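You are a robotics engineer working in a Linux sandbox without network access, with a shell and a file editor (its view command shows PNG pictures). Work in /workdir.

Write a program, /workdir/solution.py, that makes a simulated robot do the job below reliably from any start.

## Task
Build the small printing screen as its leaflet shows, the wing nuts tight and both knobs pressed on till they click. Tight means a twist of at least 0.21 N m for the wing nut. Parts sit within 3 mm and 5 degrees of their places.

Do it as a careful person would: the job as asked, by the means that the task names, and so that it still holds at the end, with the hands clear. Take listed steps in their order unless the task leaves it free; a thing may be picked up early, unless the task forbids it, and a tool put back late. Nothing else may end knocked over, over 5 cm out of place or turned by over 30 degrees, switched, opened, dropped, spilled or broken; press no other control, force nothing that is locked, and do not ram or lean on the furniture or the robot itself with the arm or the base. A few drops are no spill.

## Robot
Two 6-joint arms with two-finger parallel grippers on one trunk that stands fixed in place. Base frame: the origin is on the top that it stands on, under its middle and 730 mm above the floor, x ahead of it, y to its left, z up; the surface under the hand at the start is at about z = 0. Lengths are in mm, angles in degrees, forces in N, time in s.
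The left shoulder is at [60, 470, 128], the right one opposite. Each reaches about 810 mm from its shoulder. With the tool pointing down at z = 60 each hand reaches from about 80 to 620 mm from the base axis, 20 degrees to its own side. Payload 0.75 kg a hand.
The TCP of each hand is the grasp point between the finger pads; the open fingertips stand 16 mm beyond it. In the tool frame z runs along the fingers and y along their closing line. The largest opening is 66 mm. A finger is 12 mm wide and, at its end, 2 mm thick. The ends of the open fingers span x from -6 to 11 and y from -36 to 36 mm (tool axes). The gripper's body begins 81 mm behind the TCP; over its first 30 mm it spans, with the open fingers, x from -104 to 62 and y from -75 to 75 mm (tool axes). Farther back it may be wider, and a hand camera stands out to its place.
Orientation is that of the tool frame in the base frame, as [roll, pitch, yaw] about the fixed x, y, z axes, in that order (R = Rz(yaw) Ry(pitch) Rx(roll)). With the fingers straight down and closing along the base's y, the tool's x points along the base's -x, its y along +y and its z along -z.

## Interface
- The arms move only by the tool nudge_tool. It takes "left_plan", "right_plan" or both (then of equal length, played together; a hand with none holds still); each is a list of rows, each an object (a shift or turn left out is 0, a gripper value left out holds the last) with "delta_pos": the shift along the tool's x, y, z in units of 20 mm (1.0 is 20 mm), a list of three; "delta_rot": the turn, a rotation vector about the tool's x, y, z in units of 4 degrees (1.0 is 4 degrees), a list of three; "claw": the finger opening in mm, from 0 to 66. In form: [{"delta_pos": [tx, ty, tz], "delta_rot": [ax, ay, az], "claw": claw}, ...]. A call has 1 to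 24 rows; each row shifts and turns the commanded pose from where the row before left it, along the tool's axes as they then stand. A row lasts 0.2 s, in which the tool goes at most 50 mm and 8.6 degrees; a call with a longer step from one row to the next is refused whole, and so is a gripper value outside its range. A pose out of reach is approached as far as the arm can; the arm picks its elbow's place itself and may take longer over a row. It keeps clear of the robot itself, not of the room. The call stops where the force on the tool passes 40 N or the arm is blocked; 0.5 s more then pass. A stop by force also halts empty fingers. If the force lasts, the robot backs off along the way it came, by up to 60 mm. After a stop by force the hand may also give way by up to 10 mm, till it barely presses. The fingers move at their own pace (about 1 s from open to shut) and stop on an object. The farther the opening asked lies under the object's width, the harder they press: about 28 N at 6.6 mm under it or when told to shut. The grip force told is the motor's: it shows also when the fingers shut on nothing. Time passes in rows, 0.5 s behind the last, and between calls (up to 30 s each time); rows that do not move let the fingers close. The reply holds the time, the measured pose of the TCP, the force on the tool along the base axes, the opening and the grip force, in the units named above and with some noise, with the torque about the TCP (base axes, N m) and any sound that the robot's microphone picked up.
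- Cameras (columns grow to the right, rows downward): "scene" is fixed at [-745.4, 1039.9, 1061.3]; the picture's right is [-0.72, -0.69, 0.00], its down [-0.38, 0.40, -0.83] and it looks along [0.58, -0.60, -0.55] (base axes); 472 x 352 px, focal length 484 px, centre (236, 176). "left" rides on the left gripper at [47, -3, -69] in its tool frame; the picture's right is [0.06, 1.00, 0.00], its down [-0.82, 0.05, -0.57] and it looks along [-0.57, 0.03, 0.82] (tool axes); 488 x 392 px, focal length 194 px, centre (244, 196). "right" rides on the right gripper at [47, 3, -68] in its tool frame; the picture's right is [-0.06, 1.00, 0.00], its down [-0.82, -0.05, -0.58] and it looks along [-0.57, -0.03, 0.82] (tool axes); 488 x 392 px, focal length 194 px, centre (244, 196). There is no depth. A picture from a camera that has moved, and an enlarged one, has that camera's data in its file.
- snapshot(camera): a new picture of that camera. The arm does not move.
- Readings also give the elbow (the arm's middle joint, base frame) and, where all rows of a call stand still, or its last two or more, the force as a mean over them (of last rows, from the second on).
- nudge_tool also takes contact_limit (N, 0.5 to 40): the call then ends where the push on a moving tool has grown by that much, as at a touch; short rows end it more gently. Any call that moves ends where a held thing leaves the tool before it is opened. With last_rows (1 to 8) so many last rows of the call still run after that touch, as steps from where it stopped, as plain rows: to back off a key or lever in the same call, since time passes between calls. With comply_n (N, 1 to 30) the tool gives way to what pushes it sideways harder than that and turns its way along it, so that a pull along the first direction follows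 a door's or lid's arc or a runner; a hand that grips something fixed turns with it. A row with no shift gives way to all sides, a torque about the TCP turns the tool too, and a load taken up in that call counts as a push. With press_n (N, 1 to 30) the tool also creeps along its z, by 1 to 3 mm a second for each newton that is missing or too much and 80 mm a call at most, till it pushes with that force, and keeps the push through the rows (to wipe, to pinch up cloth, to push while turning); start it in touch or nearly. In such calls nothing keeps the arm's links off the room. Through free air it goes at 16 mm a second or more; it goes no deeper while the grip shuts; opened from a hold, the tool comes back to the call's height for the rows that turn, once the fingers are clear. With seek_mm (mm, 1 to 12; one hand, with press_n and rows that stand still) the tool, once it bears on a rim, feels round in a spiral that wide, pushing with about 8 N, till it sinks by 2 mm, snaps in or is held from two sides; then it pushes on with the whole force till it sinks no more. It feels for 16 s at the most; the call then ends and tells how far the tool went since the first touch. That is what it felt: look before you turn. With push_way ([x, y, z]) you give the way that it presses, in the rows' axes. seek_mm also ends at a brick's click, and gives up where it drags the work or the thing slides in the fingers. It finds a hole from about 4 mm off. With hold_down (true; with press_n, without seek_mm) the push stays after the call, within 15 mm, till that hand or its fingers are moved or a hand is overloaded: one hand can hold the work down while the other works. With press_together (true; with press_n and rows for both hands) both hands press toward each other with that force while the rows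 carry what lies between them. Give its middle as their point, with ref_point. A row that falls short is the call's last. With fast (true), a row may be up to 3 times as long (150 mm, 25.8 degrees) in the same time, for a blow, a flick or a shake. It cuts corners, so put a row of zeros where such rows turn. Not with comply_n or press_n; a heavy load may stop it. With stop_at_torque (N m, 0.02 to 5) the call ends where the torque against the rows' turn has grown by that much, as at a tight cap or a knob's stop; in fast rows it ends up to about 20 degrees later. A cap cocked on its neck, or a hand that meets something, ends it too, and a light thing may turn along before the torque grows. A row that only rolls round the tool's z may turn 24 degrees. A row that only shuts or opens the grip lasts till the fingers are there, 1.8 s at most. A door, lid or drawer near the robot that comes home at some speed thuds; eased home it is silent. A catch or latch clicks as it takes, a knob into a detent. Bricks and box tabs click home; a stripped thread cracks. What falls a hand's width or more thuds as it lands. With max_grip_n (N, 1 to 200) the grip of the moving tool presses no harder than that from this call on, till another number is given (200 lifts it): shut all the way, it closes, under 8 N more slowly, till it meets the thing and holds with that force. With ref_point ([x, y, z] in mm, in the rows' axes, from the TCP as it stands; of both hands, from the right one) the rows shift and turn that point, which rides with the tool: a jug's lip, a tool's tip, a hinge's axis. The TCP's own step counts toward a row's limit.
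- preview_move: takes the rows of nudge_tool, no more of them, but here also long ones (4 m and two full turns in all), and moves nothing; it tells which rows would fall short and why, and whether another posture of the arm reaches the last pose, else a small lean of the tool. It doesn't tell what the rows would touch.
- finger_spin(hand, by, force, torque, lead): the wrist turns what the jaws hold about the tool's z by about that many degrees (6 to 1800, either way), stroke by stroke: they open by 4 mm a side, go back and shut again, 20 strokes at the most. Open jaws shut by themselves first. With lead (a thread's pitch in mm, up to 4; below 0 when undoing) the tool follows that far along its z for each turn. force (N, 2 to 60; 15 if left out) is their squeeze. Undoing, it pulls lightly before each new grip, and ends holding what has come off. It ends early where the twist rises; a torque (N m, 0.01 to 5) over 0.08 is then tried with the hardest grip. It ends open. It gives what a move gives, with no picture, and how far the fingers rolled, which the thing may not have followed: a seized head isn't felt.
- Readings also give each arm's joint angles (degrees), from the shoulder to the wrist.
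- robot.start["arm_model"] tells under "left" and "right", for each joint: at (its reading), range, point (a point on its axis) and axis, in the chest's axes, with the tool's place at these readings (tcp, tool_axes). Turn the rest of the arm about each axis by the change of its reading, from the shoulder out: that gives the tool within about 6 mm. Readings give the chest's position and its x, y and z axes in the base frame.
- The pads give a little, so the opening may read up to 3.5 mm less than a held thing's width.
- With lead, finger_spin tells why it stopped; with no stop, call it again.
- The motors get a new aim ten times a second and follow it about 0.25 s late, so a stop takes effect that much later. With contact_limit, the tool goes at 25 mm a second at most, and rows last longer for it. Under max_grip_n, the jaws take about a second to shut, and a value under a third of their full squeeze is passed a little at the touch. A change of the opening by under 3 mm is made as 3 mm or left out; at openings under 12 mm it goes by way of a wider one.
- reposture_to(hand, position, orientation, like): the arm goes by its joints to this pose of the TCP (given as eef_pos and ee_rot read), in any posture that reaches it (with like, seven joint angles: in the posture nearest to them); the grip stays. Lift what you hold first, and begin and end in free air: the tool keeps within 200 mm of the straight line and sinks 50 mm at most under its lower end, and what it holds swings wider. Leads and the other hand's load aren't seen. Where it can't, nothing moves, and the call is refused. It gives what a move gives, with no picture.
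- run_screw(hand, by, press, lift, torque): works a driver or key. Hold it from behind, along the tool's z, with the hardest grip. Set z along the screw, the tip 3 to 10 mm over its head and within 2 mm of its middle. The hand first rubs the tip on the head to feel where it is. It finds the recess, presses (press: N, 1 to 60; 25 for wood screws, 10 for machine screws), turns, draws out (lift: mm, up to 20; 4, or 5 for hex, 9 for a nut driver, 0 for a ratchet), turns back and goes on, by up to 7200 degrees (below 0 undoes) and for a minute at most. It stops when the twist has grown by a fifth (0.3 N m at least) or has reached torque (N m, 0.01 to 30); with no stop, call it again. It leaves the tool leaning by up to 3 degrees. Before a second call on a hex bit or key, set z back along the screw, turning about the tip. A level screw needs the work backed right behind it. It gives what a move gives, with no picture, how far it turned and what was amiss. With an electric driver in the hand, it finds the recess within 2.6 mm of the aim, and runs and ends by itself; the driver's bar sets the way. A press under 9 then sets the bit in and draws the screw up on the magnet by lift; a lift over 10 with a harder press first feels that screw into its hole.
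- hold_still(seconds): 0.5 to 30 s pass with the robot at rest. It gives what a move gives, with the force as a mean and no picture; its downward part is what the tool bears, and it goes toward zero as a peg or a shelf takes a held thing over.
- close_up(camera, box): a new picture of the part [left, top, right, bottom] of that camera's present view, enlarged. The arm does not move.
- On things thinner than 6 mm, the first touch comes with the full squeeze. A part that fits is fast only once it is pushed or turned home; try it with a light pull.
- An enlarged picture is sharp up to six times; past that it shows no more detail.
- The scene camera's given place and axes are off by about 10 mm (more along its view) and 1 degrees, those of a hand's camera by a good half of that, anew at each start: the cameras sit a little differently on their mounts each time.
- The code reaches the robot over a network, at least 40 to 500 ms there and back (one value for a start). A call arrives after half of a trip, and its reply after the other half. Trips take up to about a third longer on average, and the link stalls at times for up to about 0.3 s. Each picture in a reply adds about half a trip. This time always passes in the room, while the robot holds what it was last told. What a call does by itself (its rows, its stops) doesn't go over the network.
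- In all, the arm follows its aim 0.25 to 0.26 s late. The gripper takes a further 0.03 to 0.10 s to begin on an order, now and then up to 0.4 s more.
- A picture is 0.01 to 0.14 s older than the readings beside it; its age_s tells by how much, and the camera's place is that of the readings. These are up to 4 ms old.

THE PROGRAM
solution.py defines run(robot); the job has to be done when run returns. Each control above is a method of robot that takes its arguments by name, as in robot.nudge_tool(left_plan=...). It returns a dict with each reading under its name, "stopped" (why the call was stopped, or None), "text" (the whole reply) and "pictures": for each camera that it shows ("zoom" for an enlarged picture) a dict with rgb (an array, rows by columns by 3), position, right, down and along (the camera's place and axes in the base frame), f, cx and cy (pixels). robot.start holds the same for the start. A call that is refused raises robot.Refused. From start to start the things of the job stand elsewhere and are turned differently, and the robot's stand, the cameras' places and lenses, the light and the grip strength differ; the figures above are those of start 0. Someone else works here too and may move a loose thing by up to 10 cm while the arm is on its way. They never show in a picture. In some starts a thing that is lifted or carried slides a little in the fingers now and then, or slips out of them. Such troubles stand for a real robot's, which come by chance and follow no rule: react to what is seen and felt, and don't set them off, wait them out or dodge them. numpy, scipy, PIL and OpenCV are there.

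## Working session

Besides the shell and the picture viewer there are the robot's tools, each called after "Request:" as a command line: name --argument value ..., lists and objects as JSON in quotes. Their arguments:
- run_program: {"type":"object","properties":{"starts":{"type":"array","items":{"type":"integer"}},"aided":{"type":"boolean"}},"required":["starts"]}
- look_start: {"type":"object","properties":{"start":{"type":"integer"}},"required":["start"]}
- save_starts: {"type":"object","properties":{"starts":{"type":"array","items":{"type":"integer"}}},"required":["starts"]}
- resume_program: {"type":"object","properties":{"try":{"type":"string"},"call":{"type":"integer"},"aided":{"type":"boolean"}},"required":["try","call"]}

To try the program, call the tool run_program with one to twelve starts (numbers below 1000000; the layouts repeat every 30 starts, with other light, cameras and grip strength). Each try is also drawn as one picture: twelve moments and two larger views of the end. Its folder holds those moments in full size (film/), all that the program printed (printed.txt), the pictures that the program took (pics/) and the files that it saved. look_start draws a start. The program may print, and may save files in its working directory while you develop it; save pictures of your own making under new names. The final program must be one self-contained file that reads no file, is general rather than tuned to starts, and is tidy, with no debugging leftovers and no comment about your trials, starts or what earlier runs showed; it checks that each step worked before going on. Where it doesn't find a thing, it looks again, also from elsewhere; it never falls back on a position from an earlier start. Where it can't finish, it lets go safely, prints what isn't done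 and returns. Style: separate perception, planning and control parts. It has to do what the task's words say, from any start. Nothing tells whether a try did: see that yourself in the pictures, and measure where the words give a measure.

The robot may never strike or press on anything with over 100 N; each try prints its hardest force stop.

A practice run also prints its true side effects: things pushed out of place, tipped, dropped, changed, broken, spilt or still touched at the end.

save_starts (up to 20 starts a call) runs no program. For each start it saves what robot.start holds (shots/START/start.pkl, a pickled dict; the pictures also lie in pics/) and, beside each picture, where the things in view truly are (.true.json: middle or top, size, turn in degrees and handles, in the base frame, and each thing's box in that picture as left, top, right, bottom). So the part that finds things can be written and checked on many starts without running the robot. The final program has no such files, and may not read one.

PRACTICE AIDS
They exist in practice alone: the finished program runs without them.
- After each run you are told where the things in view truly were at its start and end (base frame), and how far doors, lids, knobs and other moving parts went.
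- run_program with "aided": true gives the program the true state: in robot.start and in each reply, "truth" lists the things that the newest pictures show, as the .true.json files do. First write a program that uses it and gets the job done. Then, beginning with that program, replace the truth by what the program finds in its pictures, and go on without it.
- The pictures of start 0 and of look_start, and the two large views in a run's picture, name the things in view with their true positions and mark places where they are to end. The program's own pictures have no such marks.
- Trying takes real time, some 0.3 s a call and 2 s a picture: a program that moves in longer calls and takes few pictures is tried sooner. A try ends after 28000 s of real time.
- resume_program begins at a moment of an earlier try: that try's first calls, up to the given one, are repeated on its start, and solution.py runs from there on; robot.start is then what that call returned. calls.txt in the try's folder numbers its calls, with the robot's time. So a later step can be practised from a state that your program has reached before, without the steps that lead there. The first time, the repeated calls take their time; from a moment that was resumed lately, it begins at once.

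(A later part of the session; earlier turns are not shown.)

```bash
cd /workdir; cat src/e_stock.py
```

```text
# ======================================================================================
# Perception: telling the parts apart and taking stock
# ======================================================================================


def bar_from_strip(pictures, T, length, kinds, on_frame):
    """The bar that a wooden strip on the map is, or None; where none fits flat, one may lie on something."""
    pictures = sorted(pictures, key=lambda p: norm(p.camera[:3, 3] - T[:3, 3]) + 1e3 * ~p.shows(T[None, :3, 3], 20)[0])[:3]
    fits = []
    on_table = ((0, 0, 0), (0, 0, 4), (0, 0, -4), (20, 0, 0), (0, 20, 0), (20, 20, 0))
    for left, right, turn in ((12, 12, 0), (22, 22, 0), (30, 30, 0), (25, 5, 0), (5, 25, 0)) if on_frame else on_table:
        for kind in kinds:
            spare, propped = kind.size[0] - length, bool(left or right)
            if -45 < spare < 130:
                play = max(abs(spare) / (4 if on_frame else 2), 8)
                slope = pose(rot_z(turn) @ rot_y(np.degrees(left - right) / (kind.size[0] - 40)), (0, 0, (left + right) / 2))
                starts = [T @ shift(way * play, aside) @ slope @ stance for way in (-1, 0, 1) for stance in kind.stances
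                          for aside in ((0,) if propped and not on_frame else (0, -7, 7))]
                spread = (3, 3, 4, 8, 8, 5) if propped else (0.5, 0.5, 4, 8, 8, 1)
                fit = best_fit(pictures, kind.model, starts, spread, (7, 5, 3, 2, 1.5))
                doubt = 0.04 * (tilt_of(fit.pose) > 20) + 0.05 * propped + 0.002 * abs(spare) * (not on_frame)
                fits.append((fit.quality - doubt, kind, fit.pose))
        if max((fit[0] for fit in fits), default=1) > (0.7 if on_frame else 0.55):
            break
    quality, kind, T = max(fits, key=lambda fit: fit[0], default=(0, None, None))
    note('strip', length, [round(float(f[0]), 2) for f in fits], quality, kind and kind.name, *([T[:3, 3], tilt_of(T)] if kind else []))
    return Part(kind, T) if quality > 0.33 else None


def edge_directions(picture, scale):
    """The edges of a shrunk picture as complex numbers of the doubled angle, up to 1 long for clear edges."""
    small = cv2.resize(260 * picture.light ** 0.22, None, fx=scale, fy=scale, interpolation=cv2.INTER_AREA)
    across, down = (cv2.Sobel(small, -1, *order) / 4 for order in ((1, 0), (0, 1)))
    field = ((down - 1j * across) ** 2).sum(2)
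    return gaussian_filter(field / (np.abs(field) + (1.5 * picture.faint) ** 2), 1.0)


def located(picture, model, starts, reach, tilt, blockers=()):
    """Slides each start's edges over a close-up, up to `reach` each way, and fits the few that match best."""
    pixel, placed = 0.6, []
    scale, r = norm(picture.camera[:3, 3] - starts[0][:3, 3]) / picture.f / pixel, int(reach / pixel)
    field, near = np.pad(edge_directions(picture, scale), r + 1), 1 - 0.1 * (np.mgrid[-1:1:2j * r + 1j, -1:1:2j * r + 1j] ** 2).sum(0)
    for T in starts:
        X, along, weight = edge_samples(picture, model, T, blockers, 70)
        if len(X) > 15:
            uv = picture.project(apply(T, X))
            pattern = weight * (unit(picture.project(apply(T, X + 0.05 * along)) - uv) @ (1, -1j)) ** 2
            windows = (field[row:row + 2 * r + 1, column:column + 2 * r + 1] for column, row in (scale * uv).astype(int) + 1)
            score = near * sum(map(np.multiply, pattern, windows)).real / (weight.sum() + 5)
            slide = (np.array(np.unravel_index(score.argmax(), score.shape))[::-1] - r) / scale
            origin, moved_to = picture.on_plane(uv.mean(0) + np.array([(0, 0), slide]), apply(T, X)[:, 2].mean())
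            placed.append((score.max(), shift(*moved_to - origin) @ T))
    placed.sort(key=lambda pair: -pair[0])
    fits = [fit_model([picture], model, T, (tilt, tilt, 15, 4, 4, 3), (first, 1.5, 1.5, 0.8, 0.4), None, blockers)
            for _, T in placed[:3] for first in (4, 2)]
    return max(fits, key=lambda fit: fit.quality * min(1.0, fit.count / 60), default=Fit(starts[0]))


def yaws_of(kind, T):
    """The turns about the upright axis to try on a small part that rests like this."""
    return range(0, 360, 18) if abs(T[2, 2]) < 0.98 else range(-90, 90, 18) if kind is NUT else [0]


def is_plausible(picture, part, floors, blockers):
    """Whether a fitted small part is in sight, rests on something, and is colourless as metal or black plastic are.

    A knob must also be dark all over, and a washer on its edge brighter than the shadow along a bar, which has its shape.
    On the stencil a washer must show some of its face, as its rim alone looks like the edge of a printed leaf.
    """
    face_shown = abs(part.pose[:3, 2] @ unit(part.middle - picture.camera[:3, 3])) > 0.15
    if part.kind is WASHER and floors == [PANEL_TOP] and not face_shown:
        return False
    model, core = part.kind.model, 0.8 if part.kind is KNOB else 0.6
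    solids = [model.a[model.owner == k] for k, _ in model.solids]
    X = apply(part.pose, np.vstack([core * points + (1 - core) * points.mean(0) for points in solids]))
    shown = picture.shows(X) & ~picture.hidden(X, blockers)
    if shown.mean() < 0.3 or not any(-6 < model.lowest(part.pose) - floor < 13 for floor in floors):
        return False
    red, green, blue = np.log(picture.colours(picture.project(X[shown])[None])[0]).T
    dark = (green < np.log(np.median(picture.light[..., 1])) - 0.8).mean()
    shade_fits = dark > 0.8 if part.kind is KNOB else not (part.kind is WASHER and dark > 0.5 and tilt_of(part.pose) > 55)
    return shade_fits and (np.abs(red - blue) < 0.65).mean() > 0.55


def small_part_at(picture, p, floors, kinds, likely, blockers, least):
    """The small part of one of these kinds that a close-up shows near p on one of these floors, or None.

    The likely kind is favoured, and so is the upright stance: a flat washer also looks like a tilted one.
    """
    fits, sight = [], picture.project(p)
    for kind in sorted(kinds, key=lambda kind: kind is not likely):
        for stances, tilt, favour in ((kind.stances[:1], 1.2, 0.1), (kind.stances[1:], 5, 0)):
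            starts = []
            for floor, stance in itertools.product(floors, stances):
                place = picture.on_plane(sight, floor + apply(stance, kind.middle)[2])
                starts += [flat_pose(*place[:2], yaw, floor) @ stance for yaw in yaws_of(kind, stance)]
            fit = located(picture, kind.model, starts, 18, tilt, blockers)
            part = Part(kind, fit.pose)
            quality = fit.quality * is_plausible(picture, part, floors, blockers)
            fits.append((quality + favour + 0.05 * (kind is likely), quality, part))
        if max(quality for _, quality, _ in fits) > 0.75:
            break
    note('fits', *[f'{part.kind.name} {quality:.2f}' for _, quality, part in fits])
    return max((found for found in fits if found[1] > least), key=lambda found: found[0], default=[None])[-1]


def refit_bar(picture, kind, T, blockers):
    """A bar's pose near this one; where that fits badly, it may lie farther off or on another of its faces.

    Each search is also made with the height held, or else a top edge may be taken for a bottom one.
    """
    across, fits, loose = unit(np.cross(UP, T[:3, 0])), [], (1, 1, 6, 6, 6, 2)
    floor = kind.model.lowest(T)
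    rolled = [flat_pose(*apply(T, BAR_MIDDLE)[:2], yaw_of(T), floor) @ stance for stance in kind.stances]
    near, far = (0, -7, 7, -18, 18), [way * x for x in range(28, 100, 11) for way in (-1, 1)]
    searches = (([T], near, [0], 0.8), ([T], far, [0, -8, 8], 0.82), (rolled, near, [0, -7, 7], 0.6), ([T], near, [-12, 12, -24, 24], 0))
    for poses, lengthways, sideways, enough in searches:
        starts = [shift(*y * across) @ start @ shift(x=x) for start in poses for x in lengthways for y in sideways]
        for spread in (loose, (0.5, 0.5, 6, 6, 6, 0.6)):
            fit = best_fit([picture], kind.model, starts, spread, (7, 5, 3, 2, 1.2), blockers)
            fits.append(fit if spread is loose else fit_model([picture], kind.model, fit.pose, loose, (2, 1.2), None, blockers))
        if max(fit.quality for fit in fits) > enough:
            break
    return max(fits, key=lambda fit: fit.quality + 0.06 * (fit in fits[:2]))


def refit(picture, kind, T, blockers):
    """A part's pose in a picture, given about where it is."""
    if kind in BARS:
        return refit_bar(picture, kind, T, blockers)
    fit = fit_model([picture], kind.model, T, (1, 1, 10, 5, 5, 2), (5, 3, 2, 1.5, 0.8, 0.4), None, blockers)
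    if fit.quality < 0.7:
        starts = [turned_about(apply(T, kind.middle), rot_z(yaw)) @ T for yaw in yaws_of(kind, T)]
        again = located(picture, kind.model, starts, 10, 1, blockers)
        fit = again if again.quality > fit.quality + 0.03 else fit
    return fit


def near_misses(picture, kind, T):
    """Poses that a fit may have taken for this one: a bar slid along, or a washer's two rims mixed up."""
    if kind in BARS:
        return [T @ shift(x=x) for x in sorted(range(-15, 16, 3), key=abs)]
    sight, right = unit(T[:3, 3] - picture.camera[:3, 3]), picture.camera[:3, 0]
    errors = itertools.product((0, -3, 3), (0, -5, 5)) if kind is WASHER else [(0, 0)]
    return [shift(*depth * sight) @ turned_about(T[:3, 3], rot_of(tilt * right)) @ T for depth, tilt in errors]


def fit_in_fingers(pictures, kind, held):
    """Where a part sits between the fingers, given where it was last; all poses are in the tool's frame."""
    search, prior = (5, 3, 2, 1.2, 0.7, 0.4), squared(kind, held)
    spread = (1 if kind in BARS else 2, 6, 2 if kind in BARS else 3, 4, 1, 4)
    fit = fit_model(pictures, kind.model, held, spread, search, prior)
    if fit.quality < 0.62:
        slides = [shift(x, 0, z) @ prior for x, z in ((7, 0), (-7, 0), (0, 6), (0, -5))]
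        slides += [pose(rot_y(turn)) @ prior for turn in ((-8, 8, -17, 17) if kind in BARS else (-25, 25))]
        again = best_fit(pictures, kind.model, slides, (3, 12, 4, 6, 1, 5), search)
        fit = again if again.quality > fit.quality + 0.08 else fit
    T, search = fit.pose, (0.6, 0.4, 0.3)
    if kind in BARS:
        T, search = squared(kind, T) @ shift(x=(held[:3, 3] - T[:3, 3]) @ T[:3, 0]), (1.5, 1, 0.6, 0.4)
    fits = [fit_model(pictures, kind.model, start, spread, search) for start in near_misses(pictures[0], kind, T)]
    return fits[int(np.argmax([fit.quality - 0.0015 * k for k, fit in enumerate(fits)]))]


def cells_of_parts(parts, margin):
    cells = np.zeros(GRID.shape[:2], bool)
    for foot, half_x, half_y, _ in (part.blocks()[0] for part in parts):
        cells |= cells_under(foot, half_x + margin, half_y + margin)
    return cells


def large_patches(mask, area):
    labels, stats = cv2.connectedComponentsWithStats(mask.astype(np.uint8))[1:3]
    return mask & (stats[labels, -1] * CELL ** 2 > area)


def rough_part(scene, p, shade):
    """A small part as far as the map tells: dark ones are knobs, those on the rest are washers."""
    floor = scene.floor_under(p)
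    kind = KNOB if shade < -0.42 else WASHER if floor == RAIL_TOP else NUT
    return Part(kind, shift(p[0], p[1], floor), seen=False)


def plain_patches(scene, bars):
    """The cells of the bars' free tops, and those of the stencil."""
    corners = np.any([cells_under(scene.panel @ shift(x, y), 20, 20) for x, y in STUDS], axis=0)
    tops = cells_of_parts(bars, -2) & ~corners & ~cells_of_parts([part for part in scene.mounted() if part not in bars], 4)
    covered = cells_of_parts([part for part in scene.loose() if part.kind in BARS], 12)
    return tops & ~covered, cells_under(scene.panel, 94, 64) & ~covered


def cells_of_leaves(panel):
    return np.any([cells_within(panel, leaf) for leaf in LEAVES] + [cells_under(panel, 1, 58)], axis=0)


def take_in_spots(scene, spots, earlier):
    """Clear spots become parts, those seen closely before if they are still there; faint ones become hints."""
    scene.hints = []
    for strength, p, shade in spots:
        same = [part for part in earlier if part not in scene.parts and norm(part.middle[:2] - p) < 10]
        part = same[0] if same else rough_part(scene, p, shade)
        (scene.parts if same or strength > 0.25 else scene.hints).append(part)


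def find_panel_again(scene, pictures):
    """Follows the panel where it has been moved."""
    model = scene.assembly()[0]
    fits = [find_panel(picture, scene.panel, model) for picture in sorted(pictures, key=lambda p: -int(stencil_mask(p).sum()))[:5]]
    best = max((fit for fit in fits if fit), key=lambda fit: fit.quality, default=None)
    note('panel again', [fit and round(float(fit.quality), 2) for fit in fits], best and pose_error(best.pose, scene.panel))
    scene.move_panel(levelled(best.pose if best else scene.panel, 0))


def loose_bars(pictures, table, known, frame):
    """The bars on the table; where some are missing, also those that lie up on the frame."""
    known = known | cells_of_parts(frame, 10)
    kinds = [kind for kind in BARS if sum(bar.kind is kind for bar in frame) < 2]
    bars = list(filter(None, (bar_from_strip(pictures, *strip, kinds, False) for strip in table.strips(known))))
    if len(frame) + len(bars) < 4:
        nothing = np.zeros_like(known)
        strips = TableMap(pictures, nothing, nothing, FRAME_TOP + 12).strips(known | cells_of_parts(bars, 14))
        bars += filter(None, (bar_from_strip(pictures, *strip, kinds, True) for strip in strips))
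    return bars


def survey_table(scene, room, pictures):
    """Fills in the scene and the room's limits from pictures of the whole table."""
    find_panel_again(scene, pictures)
    frame = [part for part in scene.mounted() if part.kind in BARS]
    earlier = [part for part in scene.loose() if part.seen_closely and part.kind in SMALL_PARTS]
    table = TableMap(pictures, cells_of_parts(frame, 0), cells_under(scene.panel, 58, 66))
    panel = cells_under(scene.panel, 136, 106)
    board = table.board(grown(panel, 8))
    if board.any():
        middle, (a, b), angle = cv2.minAreaRect(GRID[board].astype(np.float32))
        scene.rest = flat_pose(*middle, angle + 90 * (b > a))
    bulky = opened(table.seen & ~table.bare & ~table.wood & ~panel & ~board, 44)
    bars = loose_bars(pictures, table, grown(bulky, 6) | grown(board, 4), frame)
    scene.parts = scene.mounted() + bars
    known = panel | grown(board, 4) | cells_of_parts(bars, 12)
    fixed = bulky | large_patches(grown(opened(table.seen & ~table.bare & ~known, 8), 3), 2600)
    room.take_limits(fixed, table.cloth(), table.seen)
    scene.elbow_room = distances(fixed | board | ~table.seen)
    spots = table.spots(known & ~board | grown(fixed, 8), plain_patches(scene, frame), cells_of_leaves(scene.panel))
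    note('spots', *[f'{s:.2f}{p}' for s, p, _ in spots if room.on_table(p)][:16])
    take_in_spots(scene, [spot for spot in spots if room.on_table(spot[1])], earlier)
    scene.adopt_seated()
```

```bash
cd /workdir; cat src/j_job.py
```

```text
# ======================================================================================
# The job
# ======================================================================================

MOST_STEPS, MOST_SETBACKS, MOST_DARING = 120, 15, 12


class Job:
    def __init__(self, robot):
        self.robot, self.room, self.scene = robot, Room(), Scene()
        self.hands = {side: Hand(Arm(robot, side, self.room), self.scene) for side in SHOULDER}
        for hand in self.hands.values():
            hand.arm.pair = [each.arm for each in self.hands.values()]
        self.planner = Planner(self.scene, self.room)
        self.surveys, self.suspects, self.vain_places = 0, [], []
        self.tipping_slants = [0, 0, -1, 1, 0, 0]

    def hand(self, side):
        """The hand that is to work next, with the other one out of its way."""
        self.hands[other(side)].park()
        self.hands[side].parked = False
        return self.hands[side]

    # ---- getting to know the robot and the table ----

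    def find_stencil(self):
        """Roughly where the panel lies: by the first pictures, or else by a look over the table."""
        place = stencil_place([Picture(data, camera_pose(data)) for data in self.robot.start["pictures"].values()])
        for side in SHOULDER:
            if place is None:
                place = stencil_place(self.pictures_from(side, survey_poses(side, SURVEY_VIEWS, 0)))
        if place is None:
            raise Missed("the panel is not in sight")
        return place

    def learn_camera_mount(self, arm):
        for opening in (36, 28, 44):
            arm.set_grip(opening)
            around_fingers = np.array([(x, y, z) for x, z in ((26, 16), (-22, 5)) for y in (-42, 42)])
            quality = arm.calibration.fit_mount(arm.enlarged(around_fingers, arm.calibration.given_mount), arm.gap)
            note('mount', quality)
            if quality > 0.75:
                break
        arm.set_grip(66)

    def look_from(self, hand, view):
        """A picture from a tool pose, or None where the arm doesn't get there."""
        try:
            if not hand.arm.in_step:
                hand.arm.sync()
            hand.arm.swing(view, rest=1)
        except Blocked:
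            note('view blocked')
            return None
        return hand.arm.look()

    def calibrate_arms(self):
        """Learns both arms' errors by looking at the panel from many postures."""
        for hand in self.hands.values():
            hand.park()
        centre, sightings = self.find_stencil(), []
        calibrations = [hand.arm.calibration for hand in self.hands.values()]
        for side in SHOULDER:
            self.learn_camera_mount(self.hand(side).arm)
            for view in panel_views(self.room, side, centre):
                picture = self.look_from(self.hands[side], view)
                fit = picture and find_panel(picture, self.scene.panel)
                if fit:
                    sightings.append(Sighting(self.hands[side].arm.calibration, picture.q, picture.camera, fit))
                    self.scene.panel = calibrate(calibrations, sightings)
            note('calibrated', len(sightings))
            self.room.joint_offsets[side] = self.hands[side].arm.calibration.errors[:6]
        if not sightings:
            raise Missed("the panel can't be made out")

    def pictures_from(self, side, views):
        """Pictures of the table from these tool poses."""
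        hand = self.hand(side)
        hand.rise(115)
        hand.arm.set_grip(66)
        return [picture for picture in (self.look_from(hand, view) for view in views) if picture]

    def check_fingers(self, side, pictures):
        """Tips out a part that has slipped into a finger's hollow; the first pictures tell how the empty fingers look."""
        hand = self.hands[side]
        if len(pictures) < 5 or not self.tipping_slants:
            return
        hand.shade = finger_shade(pictures) if hand.shade is None else hand.shade
        finger = laden_finger(hand.shade, pictures)
        tools = finger and self.planner.tipping_poses(side, np.array([self.tipping_slants.pop(0), finger, 0]))
        if tools:
            hand.tip_out(tools)
            raise Missed("a part hung in a finger")

    def survey(self):
        """Looks over the whole table with both hands, from somewhat other places each time.

        The right hand also looks outward, as far as the wall is found to leave room for it.
        """
        vary = (0, 1, -1)[self.surveys % 3]
        self.surveys += 1
        pictures, outer = [], survey_poses("right", OUTER_VIEWS, vary)
        for side in SHOULDER:
            own = self.pictures_from(side, survey_poses(side, SURVEY_VIEWS, vary))
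            self.check_fingers(side, own)
            pictures += own
        while True:
            views = [view for view in outer if self.room.reachable("right", view, 20)]
            outer = [view for view in outer if not self.room.reachable("right", view, 20)]
            pictures += self.pictures_from("right", views) if views else []
            survey_table(self.scene, self.room, pictures)
            if not any(self.room.reachable("right", view, 20) for view in outer):
                break
        note('survey', self.scene.panel[:2, 3], yaw_of(self.scene.panel), 'wall', self.room.wall, *[f'{p.kind.name}{p.middle.round()}' for p in self.scene.loose()])

    # ---- single steps ----

    def inspect(self, part):
        """Looks closely at a roughly known part, and forgets it if it isn't there; tells whether it was.

        Where the fingers have gone in vain before, it must show more clearly.
        """
        scene = self.scene
        p = np.r_[part.middle[:2], scene.floor_under(part.middle, [part]) + 5]
        views = {side: viewing_pose(self.room, side, p, p[2] + 75) for side in SHOULDER}
        side = min(views, key=lambda side: views[side][0] + 8 * self.hands[side].parked)
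        scene.parts = [known for known in scene.parts if known is not part]
        doubt = 0.05 * min(sum(norm((p - place)[:2]) < 20 for place in self.vain_places), 3)
        found = views[side][0] < np.inf and self.hand(side).inspect(part, views[side][1], 0.5 + doubt)
        twins = (known for known in scene.parts if known.seen_closely and known.kind is part.kind)
        if found and all(norm(part.middle - twin.middle) > 8 for twin in twins):
            scene.parts.append(part)
            scene.adopt_seated()
        return part in scene.parts

    def check_suspects(self):
        """Looks at a place where something went wrong, till no more parts turn up there; tells whether it looked."""
        for kind, T in self.suspects:
            if all(norm((part.middle - T[:3, 3])[:2]) > 22 for part in self.scene.loose()):
                if not self.inspect(Part(kind, T, seen=False)):
                    self.suspects = [suspect for suspect in self.suspects if norm(suspect[1] - T) > 5]
                return True
        return False

    def carry_out(self, transfer):
        hand, part, kind = self.hand(transfer.side), transfer.part, transfer.part.kind
        note('transfer', transfer.side, kind.name, part.middle, 'tilt', tilt_of(part.pose), '->', transfer.seat, transfer.goal[:3, 3], tilt_of(transfer.goal), 'cost', transfer.cost, 'leans', tilt_of(transfer.grip.tool_for(part.pose)), tilt_of(transfer.grip.tool_for(transfer.goal)))
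        seat, origin, lifted = inverse(self.scene.panel) @ transfer.goal, part.pose, False
        try:
            hand.take(part, transfer.grip)
            lifted = True
            if transfer.seat is None:
                hand.put(transfer.goal, look=not transfer.grip.rough)
            else:
                hand.mount(transfer.seat, seat)
        except (Missed, Blocked) as trouble:
            self.learn_from_failure(transfer, origin, lifted, isinstance(trouble, Blocked))
            raise
        self.room.daring = 0.0
        if transfer.seat is None:
            self.planner.used_spots.append(apply(transfer.goal, kind.middle)[:2])
            part.pose = shift(*(part.middle - apply(transfer.goal, kind.middle))[:2]) @ transfer.at_rest
            part.seen_closely = kind in BARS
        else:
            self.planner.used_spots.clear()

    def learn_from_failure(self, transfer, origin, lifted, blocked):
        """Makes that grip and seat less favoured, and marks the place where a small part may have been left.

        Where the hand did not get to the part, grips that are much like this one are less favoured too.
        """
        part, planner = transfer.part, self.planner
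        planner.failed_poses += [(transfer.grip.tool_for(origin), reach) for reach in (9, 16, 26)[:3 if blocked and not lifted else 1]]
        planner.failed_seats += [(transfer.side, part.kind, transfer.seat)] * lifted
        if part.kind in SMALL_PARTS:
            part.seen_closely = part.seat is not None
            self.suspects.append((part.kind, levelled(transfer.goal if lifted else origin)))
            self.vain_places += [] if lifted else [origin[:3, 3]]

    def clear_away(self, part, reserved):
        """Takes a step toward having a part outside the reserved cells; tells whether there is a way."""
        if not part.seen_closely:
            self.inspect(part)
            return True
        transfer = self.planner.clearing(part, reserved)
        if transfer:
            self.carry_out(transfer)
        return bool(transfer)

    def dare_more(self):
        """Lets the arms plan nearer to their limits; tells whether that was still possible."""
        possible = self.room.daring < MOST_DARING
        self.room.daring += 4 * possible
        return possible

    def free_seat(self, obstacles, kind):
        """Takes a step toward having the open seats free; from a part that can't be moved the panel is pulled away."""
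        alone = [part.kind for part in obstacles] == [kind] and not self.suspects
        transfer = self.planner.mounting(obstacles[0]) if alone else None
        if transfer:
            self.carry_out(transfer)
        elif not any(self.clear_away(part, cells_under(self.scene.panel, 130, 100)) for part in obstacles) and not self.dare_more():
            self.shift_panel(obstacles)
            raise Missed(f"a {obstacles[0].kind.name} in the way could not be taken")

    def shift_panel(self, shunned=()):
        """Takes a step toward having the panel where both arms can work on it; tells whether there is a way."""
        plan = self.planner.panel_shift(shunned)
        if plan:
            pull, hit, swept = plan
            note('shift', pull.side, self.scene.panel[:2, 3], yaw_of(self.scene.panel), '->', pull.goal[:2, 3], yaw_of(pull.goal), len(hit))
            if not any(self.clear_away(part, swept) for part in hit):
                self.hand(pull.side).pull_panel(pull.part, pull.grip, pull.goal)
                if hit:
                    raise Missed("the panel may have pushed a part along")
        return bool(plan)

    def tighten(self, nut):
        """One hand holds the frame down while the other one screws the nut on."""
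        scene, place = self.scene, nut.pose[:3, 3]
        side = self.planner.turning_arm(scene.panel, nut.seat) or min(SHOULDER, key=lambda side: radius_of(side, place))
        hand, helper = self.hand(side), self.hands[other(side)]
        hand.travel(hand.over_nut(nut, 90, NUT_GRIP_HEIGHT + 25, -65), 44)
        steady = self.planner.steadying_pose(helper.side, scene.panel, place, scene.blocks())
        if steady is not None:
            helper.press_on(steady)
            helper.arm.dip(1, STEADYING_FORCE)
        hand.screw_down(nut, helper.keep_pressing if steady is not None else lambda: None)
        hand.rise()
        if steady is not None:
            helper.park()
        if not hand.sits_right(nut):
            nut.fast = False
            raise Missed("a wing nut is not down on its washer")

    def press_home(self, knob):
        side, tool = self.planner.pressing_pose(knob)
        self.hand(side).press_knob(knob, tool)

    def advance(self, kind):
        """Does the next thing toward having all parts of this kind on the panel and fast."""
        scene, planner = self.scene, self.planner
        if kind in SMALL_PARTS and not planner.workable(scene.panel, SMALL_PARTS) and self.shift_panel():
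            return
        for part in scene.mounted(kind):
            if not part.fast:
                return self.tighten(part) if kind is NUT else self.press_home(part)
        obstacles = sorted(planner.in_the_way(kind), key=lambda part: part.kind is kind)
        if obstacles:
            return self.free_seat(obstacles, kind)
        if self.check_suspects():
            return
        unknown = [part for part in scene.loose() if not part.seen_closely]
        for part in unknown:
            if part.kind is kind:
                return self.inspect(part)
        transfer = planner.next_transfer(kind)
        awkward = kind in BARS and scene.loose(kind) and (not transfer or transfer.cost > AWKWARD_COST)
        if awkward and not planner.workable(scene.panel, LEAFLET_ORDER) and self.shift_panel():
            return
        if transfer:
            return self.carry_out(transfer)
        if unknown and (kind in SMALL_PARTS or scene.loose(kind)):
            return self.inspect(unknown[0])
        if scene.hints and kind in SMALL_PARTS and not scene.loose(kind):
            return self.inspect(scene.hints.pop(0))
        if not (scene.loose(kind) and self.dare_more()):
            self.vain_places.clear()
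            raise Missed(f"no {kind.name} is in sight and within reach")

    def come_free(self):
        """Puts back what a hand holds, and gets both hands clear; one that is blocked will next try by its joints."""
        hands = sorted(self.hands.values(), key=lambda hand: hand.part is None)
        try:
            for hand in hands:
                hand.let_go()
            for hand in hands:
                hand.park()
        except Blocked:
            hand.arm.in_step = False
            raise

    def do_stage(self, kind):
        """Mounts all parts of a kind, starting afresh after a setback of any sort; tells whether it got done."""
        setbacks, upset = 0, False
        for _ in range(MOST_STEPS):
            if not self.scene.unfinished_seats(kind) or setbacks > MOST_SETBACKS:
                break
            try:
                if upset:
                    self.come_free()
                    self.survey()
                    upset = False
                    continue
                checkpoint(self, kind.name.replace(' ', ''))
                self.advance(kind)
            except Exception as trouble:
                note('SETBACK', trouble, '' if isinstance(trouble, (Missed, Blocked)) else _tb.format_exc())
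                print(f"Trying again: {trouble}.")
                setbacks, upset = setbacks + 1, not isinstance(trouble, Moved)
        return not self.scene.unfinished_seats(kind)

    def build(self):
        """Goes through the leaflet's steps as far as they can be done."""
        for kind in LEAFLET_ORDER:
            if not self.do_stage(kind):
                break

    def finish(self):
        """Lets go, draws both hands back, and tells what isn't done."""
        for _ in range(3):
            try:
                self.come_free()
                break
            except Blocked as trouble:
                print(f"The hands are not clear yet: {trouble}.")
        for kind in LEAFLET_ORDER:
            missing = len(self.scene.unfinished_seats(kind))
            if missing:
                print(f"Not done: {missing} of the {kind.name}s.")


def run(robot):
    job = Job(robot)
    try:
        job.calibrate_arms()
        job.survey()
        job.build()
    except (Missed, Blocked) as trouble:
        print(f"Giving up: {trouble}.")
    finally:
        job.finish()
```

```bash
cd /workdir; cat dev/n.sh dev/ks.py dev/sv.py; ls runs/076_start73 | head -40; dev/n.sh 076_start73 | grep -n -i -E "spots|setback|knob|KNOB" | cut -c1-260 | head -40
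```

```text
#!/bin/bash
# notes of a run with the number of the last call
awk '/^[0-9]/{n=$1} /^#/{$1=""; print n $0} /^(Trace|  File|[A-Za-z]*Error)/{print}' $(ls -d /workdir/runs/$1* | head -1)/replies.txt | sed 's/  */ /g; s/\[ /[/g; s/ \]/]/g; s/\.\([] ]\)/\1/g' | awk -v a=${2:-0} -v b=${3:-99999} '$1+0>=a && $1+0<=b || $1+0==0' | cut -c1-${4:-260}
import sys,glob,cv2,numpy as np
run=sys.argv[1]; lo=int(sys.argv[2]) if len(sys.argv)>2 else 0; hi=int(sys.argv[3]) if len(sys.argv)>3 else 99999
pat=sys.argv[4] if len(sys.argv)>4 else ''
fs=[f for f in sorted(glob.glob(f'/workdir/runs/{run}/k_*{pat}*.jpg')) if lo<=int(f.split('/k_')[1][:4])<=hi]
ims=[cv2.resize(cv2.imread(f),(488,392)) for f in fs][:20]; cols=min(len(ims),3 if len(ims)<=6 else 4 if len(ims)<=12 else 5)
S=np.zeros((392*((len(ims)+cols-1)//cols),488*cols,3),np.uint8)
for k,i in enumerate(ims): S[k//cols*392:k//cols*392+392,k%cols*488:k%cols*488+488]=i
s=min(1,1400/S.shape[1]); cv2.imwrite('/workdir/pics/m.png',cv2.resize(S,None,fx=s,fy=s,interpolation=cv2.INTER_AREA)); print(len(fs))
from rp import *
import subprocess
S=sol
def surveys(run):
    return [int(l.split()[0]) for l in subprocess.run(['/workdir/dev/n.sh',run,'0','99999','40'],capture_output=True,text=True).stdout.split('\n') if ' survey ' in l]
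def survey_pics(run,n):
    """pictures of the survey that ended at call n; job state before it"""
    C=calls(run); cks=sorted(int(c.split('ck_')[1][:4]) for c in glob.glob(folder(run)+'/ck_*.bin'))
    job=job_at(run,n+1 if n<cks[0] else n-1)
    ns=[m for m in C if C[m][0]=='snapshot' and n-110<m<=n+1]
    out=[]
    for side in ('right','left'):
        mine=[]
        while ns and C[ns[-1]][1]['camera']==side and len(mine)<15:
            P=pic(run,ns.pop(),job)
            if abs(P.tool[2,3]-220)>12: break
            mine.append(P)
        out+=mine
    return job,out
def show(table,scene=None,marks=()):
    g=table.light; im=np.dstack([g+table.blue-.13,g,g+table.red-.13]); im=np.clip(np.exp(im)*130,0,255).astype(np.uint8); im[~table.seen]=0
    im=cv2.resize(im,None,fx=2,fy=2,interpolation=cv2.INTER_LINEAR)
    px=lambda p:(int(p[1]+900),int(p[0]+40))
    if scene:
        for part in scene.parts:
            foot,hx,hy,_=part.blocks()[0]; c=S.apply(foot,S.flat(S.rectangle(hx,hy),0))
            cv2.polylines(im,[np.array([px(p) for p in c])],True,(0,0,255) if part.seat is None else (255,0,255),1)
    for p in marks: cv2.circle(im,px(p),14,(0,255,255),1)
    return im[::-1,::-1][60:760,150:1620].copy()
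if __name__=='__main__':
    import sys
    run=sys.argv[1]; n=surveys(run)[int(sys.argv[2])]; job,pics=survey_pics(run,n); print(n,len(pics))
    S.note=lambda *a:print(*a)
    if int(sys.argv[2])==0: job.scene.parts=[]
    S.survey_table(job.scene,job.room,pics); print([f'{p.kind.name}{p.middle.round()}' for p in job.scene.loose()])
    cv2.imwrite('/workdir/pics/m.png',show(S.TableMap(pics,S.cells_of_parts([p for p in job.scene.mounted() if p.kind in S.BARS],0),S.cells_under(job.scene.panel,58,66)),job.scene))
calls.pkl
calls.txt
ck_0148_longbar.bin
ck_0194_longbar.bin
ck_0253_shortbar.bin
ck_0318_shortbar.bin
ck_0341_shortbar.bin
ck_0372_shortbar.bin
ck_0463_shortbar.bin
ck_0511_washer.bin
ck_0515_washer.bin
ck_0519_washer.bin
ck_0523_washer.bin
ck_0527_washer.bin
ck_0574_washer.bin
ck_0606_washer.bin
ck_0639_washer.bin
ck_0661_washer.bin
ck_0665_washer.bin
ck_0755_washer.bin
ck_0759_washer.bin
ck_0763_washer.bin
ck_0767_washer.bin
ck_0771_washer.bin
ck_0804_wingnut.bin
ck_0808_wingnut.bin
ck_0812_wingnut.bin
ck_0816_wingnut.bin
ck_0820_wingnut.bin
ck_0842_wingnut.bin
ck_0846_wingnut.bin
ck_0869_wingnut.bin
ck_0873_wingnut.bin
ck_0899_wingnut.bin
ck_0903_wingnut.bin
ck_1010_wingnut.bin
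ck_1019_wingnut.bin
ck_1026_wingnut.bin
ck_1034_wingnut.bin
ck_1061_wingnut.bin
10:147 spots 0.64[150 -354] 0.63[634 -286] 0.60[272 388] 0.59[198 406] 0.57[288 444] 0.53[366 -234] 0.48[220 464] 0.47[248 -164] 0.43[210 -362] 0.43[182 16] 0.18[262 348] 0.17[362 86] 0.13[362 64] 0.13[406 80] 0.13[556 -518] 0.12[402 58]
11:147 survey [379.7 52.6] 171.09 wall -580.0 long bar[379 232 9] long bar[360 308 10] short bar[420 -144 16] short bar[470 -405 17] knob[150 -354 15] knob[634 -286 15] washer[272 388 18] washer[198 406 18] washer[288 444 18] wing nut[366 -234 9] washer[220 46
113:386 SETBACK stopped in row 7 (left hand): the held thing left the tool; the commanded pose is now the measured one
116:462 spots 0.64[152 -358] 0.62[272 388] 0.60[288 444] 0.60[202 408] 0.58[630 -292] 0.58[220 466] 0.55[366 -236] 0.48[248 -164] 0.45[210 -362] 0.42[184 14] 0.22[318 106] 0.11[556 -518] 0.10[376 -54] 0.09[388 68] 0.08[660 152]
117:462 survey [367.4 55.6] -103.81 wall -578.0 short bar[352 71 18] knob[152 -358 15] washer[272 388 18] washer[288 444 18] washer[202 408 18] knob[630 -292 15] washer[220 466 18] wing nut[366 -236 9] wing nut[248 -164 9] wing nut[210 -362 9] wing nut[184 14 
216:678 SETBACK the fingers did not close on a washer
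218:754 spots 0.64[150 -354] 0.62[634 -284] 0.55[366 -236] 0.53[330 10] 0.46[210 -364] 0.45[184 14] 0.44[248 -164] 0.13[380 154] 0.13[556 -520] 0.12[432 140] 0.12[346 162] 0.11[344 86] 0.09[392 -56] 0.08[206 -92]
219:754 survey [366.8 56.8] -103.86 wall -582.0 knob[150 -354 15] knob[634 -284 15] wing nut[366 -236 9] wing nut[330 10 11] wing nut[210 -364 9] wing nut[184 14 9] wing nut[248 -164 9]
220:758 fits knob 0.98 knob 0.00
221:758 inspect right knob [150 -354 15] knob [6.7 1.6 -0.7] 0.09
222:762 fits knob 0.93 knob 0.50
223:762 inspect right knob [634 -284 15] knob [-11.6 -8.1 -0.9] 0.25
224:766 fits wing nut 0.33 wing nut 0.70 washer 0.17 washer 0.00 knob 0.00 knob 0.00
243:807 fits wing nut 0.00 wing nut 0.29 knob 0.00 knob 0.00
245:811 fits wing nut 0.00 wing nut 0.00 knob 0.00 knob 0.00
294:918 SETBACK a wing nut sits askew in the fingers
299:1009 spots 0.65[150 -354] 0.63[634 -286] 0.43[232 -412] 0.37[390 292] 0.34[398 -226] 0.34[378 -286] 0.14[556 -518] 0.10[334 162] 0.08[204 -90]
300:1009 survey [366.7 56.5] -103.81 wall -580.0 knob[157 -352 14] knob[634 -286 15] wing nut[232 -412 9] wing nut[390 292 9] wing nut[398 -227 10] wing nut[377 -286 10]
301:1018 fits wing nut 0.00 wing nut 0.44 knob 0.00 knob 0.00
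552:1632 fits wing nut 0.62 wing nut 0.00 knob 0.00 knob 0.00
619:1796 fits knob 0.93 knob 0.50
620:1796 inspect right knob [634 -286 15] knob [-11.6 -5.9 -1] 0.11
621:1796 transfer right knob [622.4 -291.9 14] tilt 0.11 -> 0 [341.7 -48.2 22.3] 0.12 cost 19.69 leans 158.0 157.97
622:1801 check knob 0.95 234 [0.2 0.7 0.2 0.3 0.3 -1]
637:1844 check knob 0.92 202 [0.6 1.2 -1.6 0 0 3.1]
639:1844 transfer right knob [156.7 -352.4 14.3] tilt 0.09 -> None [330 30 2] 0.0 cost 17.35 leans 158.0 157.92
640:1850 check knob 0.95 164 [-0.1 -0.1 0.4 0.2 0.2 1]
648:1871 fits knob 0.00 knob 0.00
649:1871 inspect right knob [327.8 28.9 17]
650:1876 fits knob 0.00 knob 0.00
652:1885 fits knob 0.00 knob 0.00
653:1885 inspect left knob [334 162 17]
654:1893 fits knob 0.00 knob 0.00
656:1893 SETBACK no knob is in sight and within reach
658:1968 spots 0.36[334 42] 0.14[344 94] 0.11[374 -44] 0.11[556 -518] 0.10[366 86] 0.09[272 418]
660:1972 fits knob 0.00 knob 0.00
662:1980 fits knob 0.00 knob 0.00
664:1984 fits knob 0.00 knob 0.00
666:1991 fits knob 0.00 knob 0.00
668:1999 fits knob 0.00 knob 0.00
```

```bash
cd /workdir; dev/n.sh 076_start73 1840 2010 200 | head -50; python3 dev/ks.py 076_start73 1860 2010; cat dev/rp.py
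```

```text
1840 pushed 24 snap [-2.6, -5.0, 17.8]
1844 panel 0.7 149 [0.2 -2 1.1 -0.1 0 -0.1]
1844 check knob 0.92 202 [0.6 1.2 -1.6 0 0 3.1]
1844 sits True [0.6 1.2 -1.6 0 0 3.1]
1844 transfer right knob [156.7 -352.4 14.3] tilt 0.09 -> None [330 30 2] 0.0 cost 17.35 leans 158.0 157.92
1850 check knob 0.95 164 [-0.1 -0.1 0.4 0.2 0.2 1]
1852 settled 1 0.28 [0.1 0.2 -0.1 -0.1 0.1 0.3]
1853 settled 0 0.51 [0.1 0.2 -0.1 -0.1 0.1 0.3]
1854 at grip [0.7 -0.5 0.5 0.9 -0.2 0.3]
1855 gripped 26.3 28.9 [1.1 0.5 0.1 1.2 -0.4 0.3]
1861 hold 0.91 171 [0.2 1 0.7 -0.1 -1.5 -1.8]
1863 settled 1 0.27 [-0 0.1 -0.3 -0.3 0.3 0.2]
1864 put 1 [1.4 0.5 0.1 -0.1 -0.3 -0.1] tilt 0.28
1871 fits knob 0.00 knob 0.00
1871 inspect right knob [327.8 28.9 17]
1876 fits knob 0.00 knob 0.00
1876 inspect right wing nut [556 -518 9]
1885 fits knob 0.00 knob 0.00
1885 inspect left knob [334 162 17]
1893 fits knob 0.00 knob 0.00
1893 inspect right wing nut [204 -90 9]
1893 SETBACK no knob is in sight and within reach
1968 panel again [0.65, 0.78, 0.77, 0.65, 0.61] [-0.3 2.3 -0 1 -0.6 0.4]
1968 spots 0.36[334 42] 0.14[344 94] 0.11[374 -44] 0.11[556 -518] 0.10[366 86] 0.09[272 418]
1968 survey [367.1 63.6] -102.19 wall -578.0 wing nut[334 42 11]
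1972 fits knob 0.00 knob 0.00
1972 inspect right wing nut [334 42 11]
1980 fits knob 0.00 knob 0.00
1980 inspect left wing nut [344 94 11]
1984 fits knob 0.00 knob 0.00
1984 inspect left wing nut [374 -44 31]
1991 fits knob 0.00 knob 0.00
1991 inspect right wing nut [556 -518 9]
1999 fits knob 0.00 knob 0.00
1999 inspect left wing nut [366 86 11]
2003 fits knob 0.00 knob 0.00
2003 inspect left washer [272 418 18.2]
2003 SETBACK no knob is in sight and within reach
11
from dv import *
import sol, functools, os
exec(open('/workdir/dev/wrap.py').read().split('def checkpoint')[0]+'''
def restored(data): return _build(_pk.loads(_zl.decompress(data)))''',sol.__dict__)
def folder(run): return sorted(glob.glob(f'/workdir/runs/{run}*'))[0]
@functools.lru_cache(None)
def calls(run):
    L=pickle.load(open(folder(run)+'/calls.pkl','rb')); out={}; n=None
    refused=[int(l.split()[0]) for l in open(folder(run)+'/replies.txt') if 'REFUSED' in l[:40]]
    first=[l.split() for l in open(folder(run)+'/replies.txt') if l[0].isdigit()][0]
    n=int(first[0])-1-[k for k,c in enumerate(L) if c[0] not in('snapshot','close_up','preview_move')][0]
    for c in L:
        n+=1
        while n in refused: n+=1
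        out[n]=c
    return out
def job_at(run,n):
    cks=sorted(glob.glob(folder(run)+'/ck_*.bin')); ok=[c for c in cks if int(c.split('ck_')[1][:4])<=n]
    return sol.restored(open((ok or cks[:1])[-1],'rb').read())
def pic(run,n,job=None):
    job=job or job_at(run,n); C=calls(run); name,kw,_=C[n]; side=kw['camera']; arm=job.hands[side].arm
    k=max(m for m in C if m<n and side+'_finger_gap' in C[m][2]); arm.take(C[k][2])
    fs=sorted((f for f in glob.glob(folder(run)+'/pics/*.png') if not os.path.basename(f).startswith('000_')),key=lambda f:int(os.path.basename(f).split('_')[0]))
    ns=[m for m in C if C[m][0] in('snapshot','close_up')]; f=fs[ns.index(n)-len(ns)]
    return arm.picture_of(load(f))
def kept(run,n,name): return pickle.load(open(folder(run)+f'/k_{n:04d}_{name}.pkl','rb'))
def kept_list(run,name): return sorted(int(f.split('/k_')[1][:4]) for f in glob.glob(folder(run)+f'/k_*_{name}.pkl'))
```

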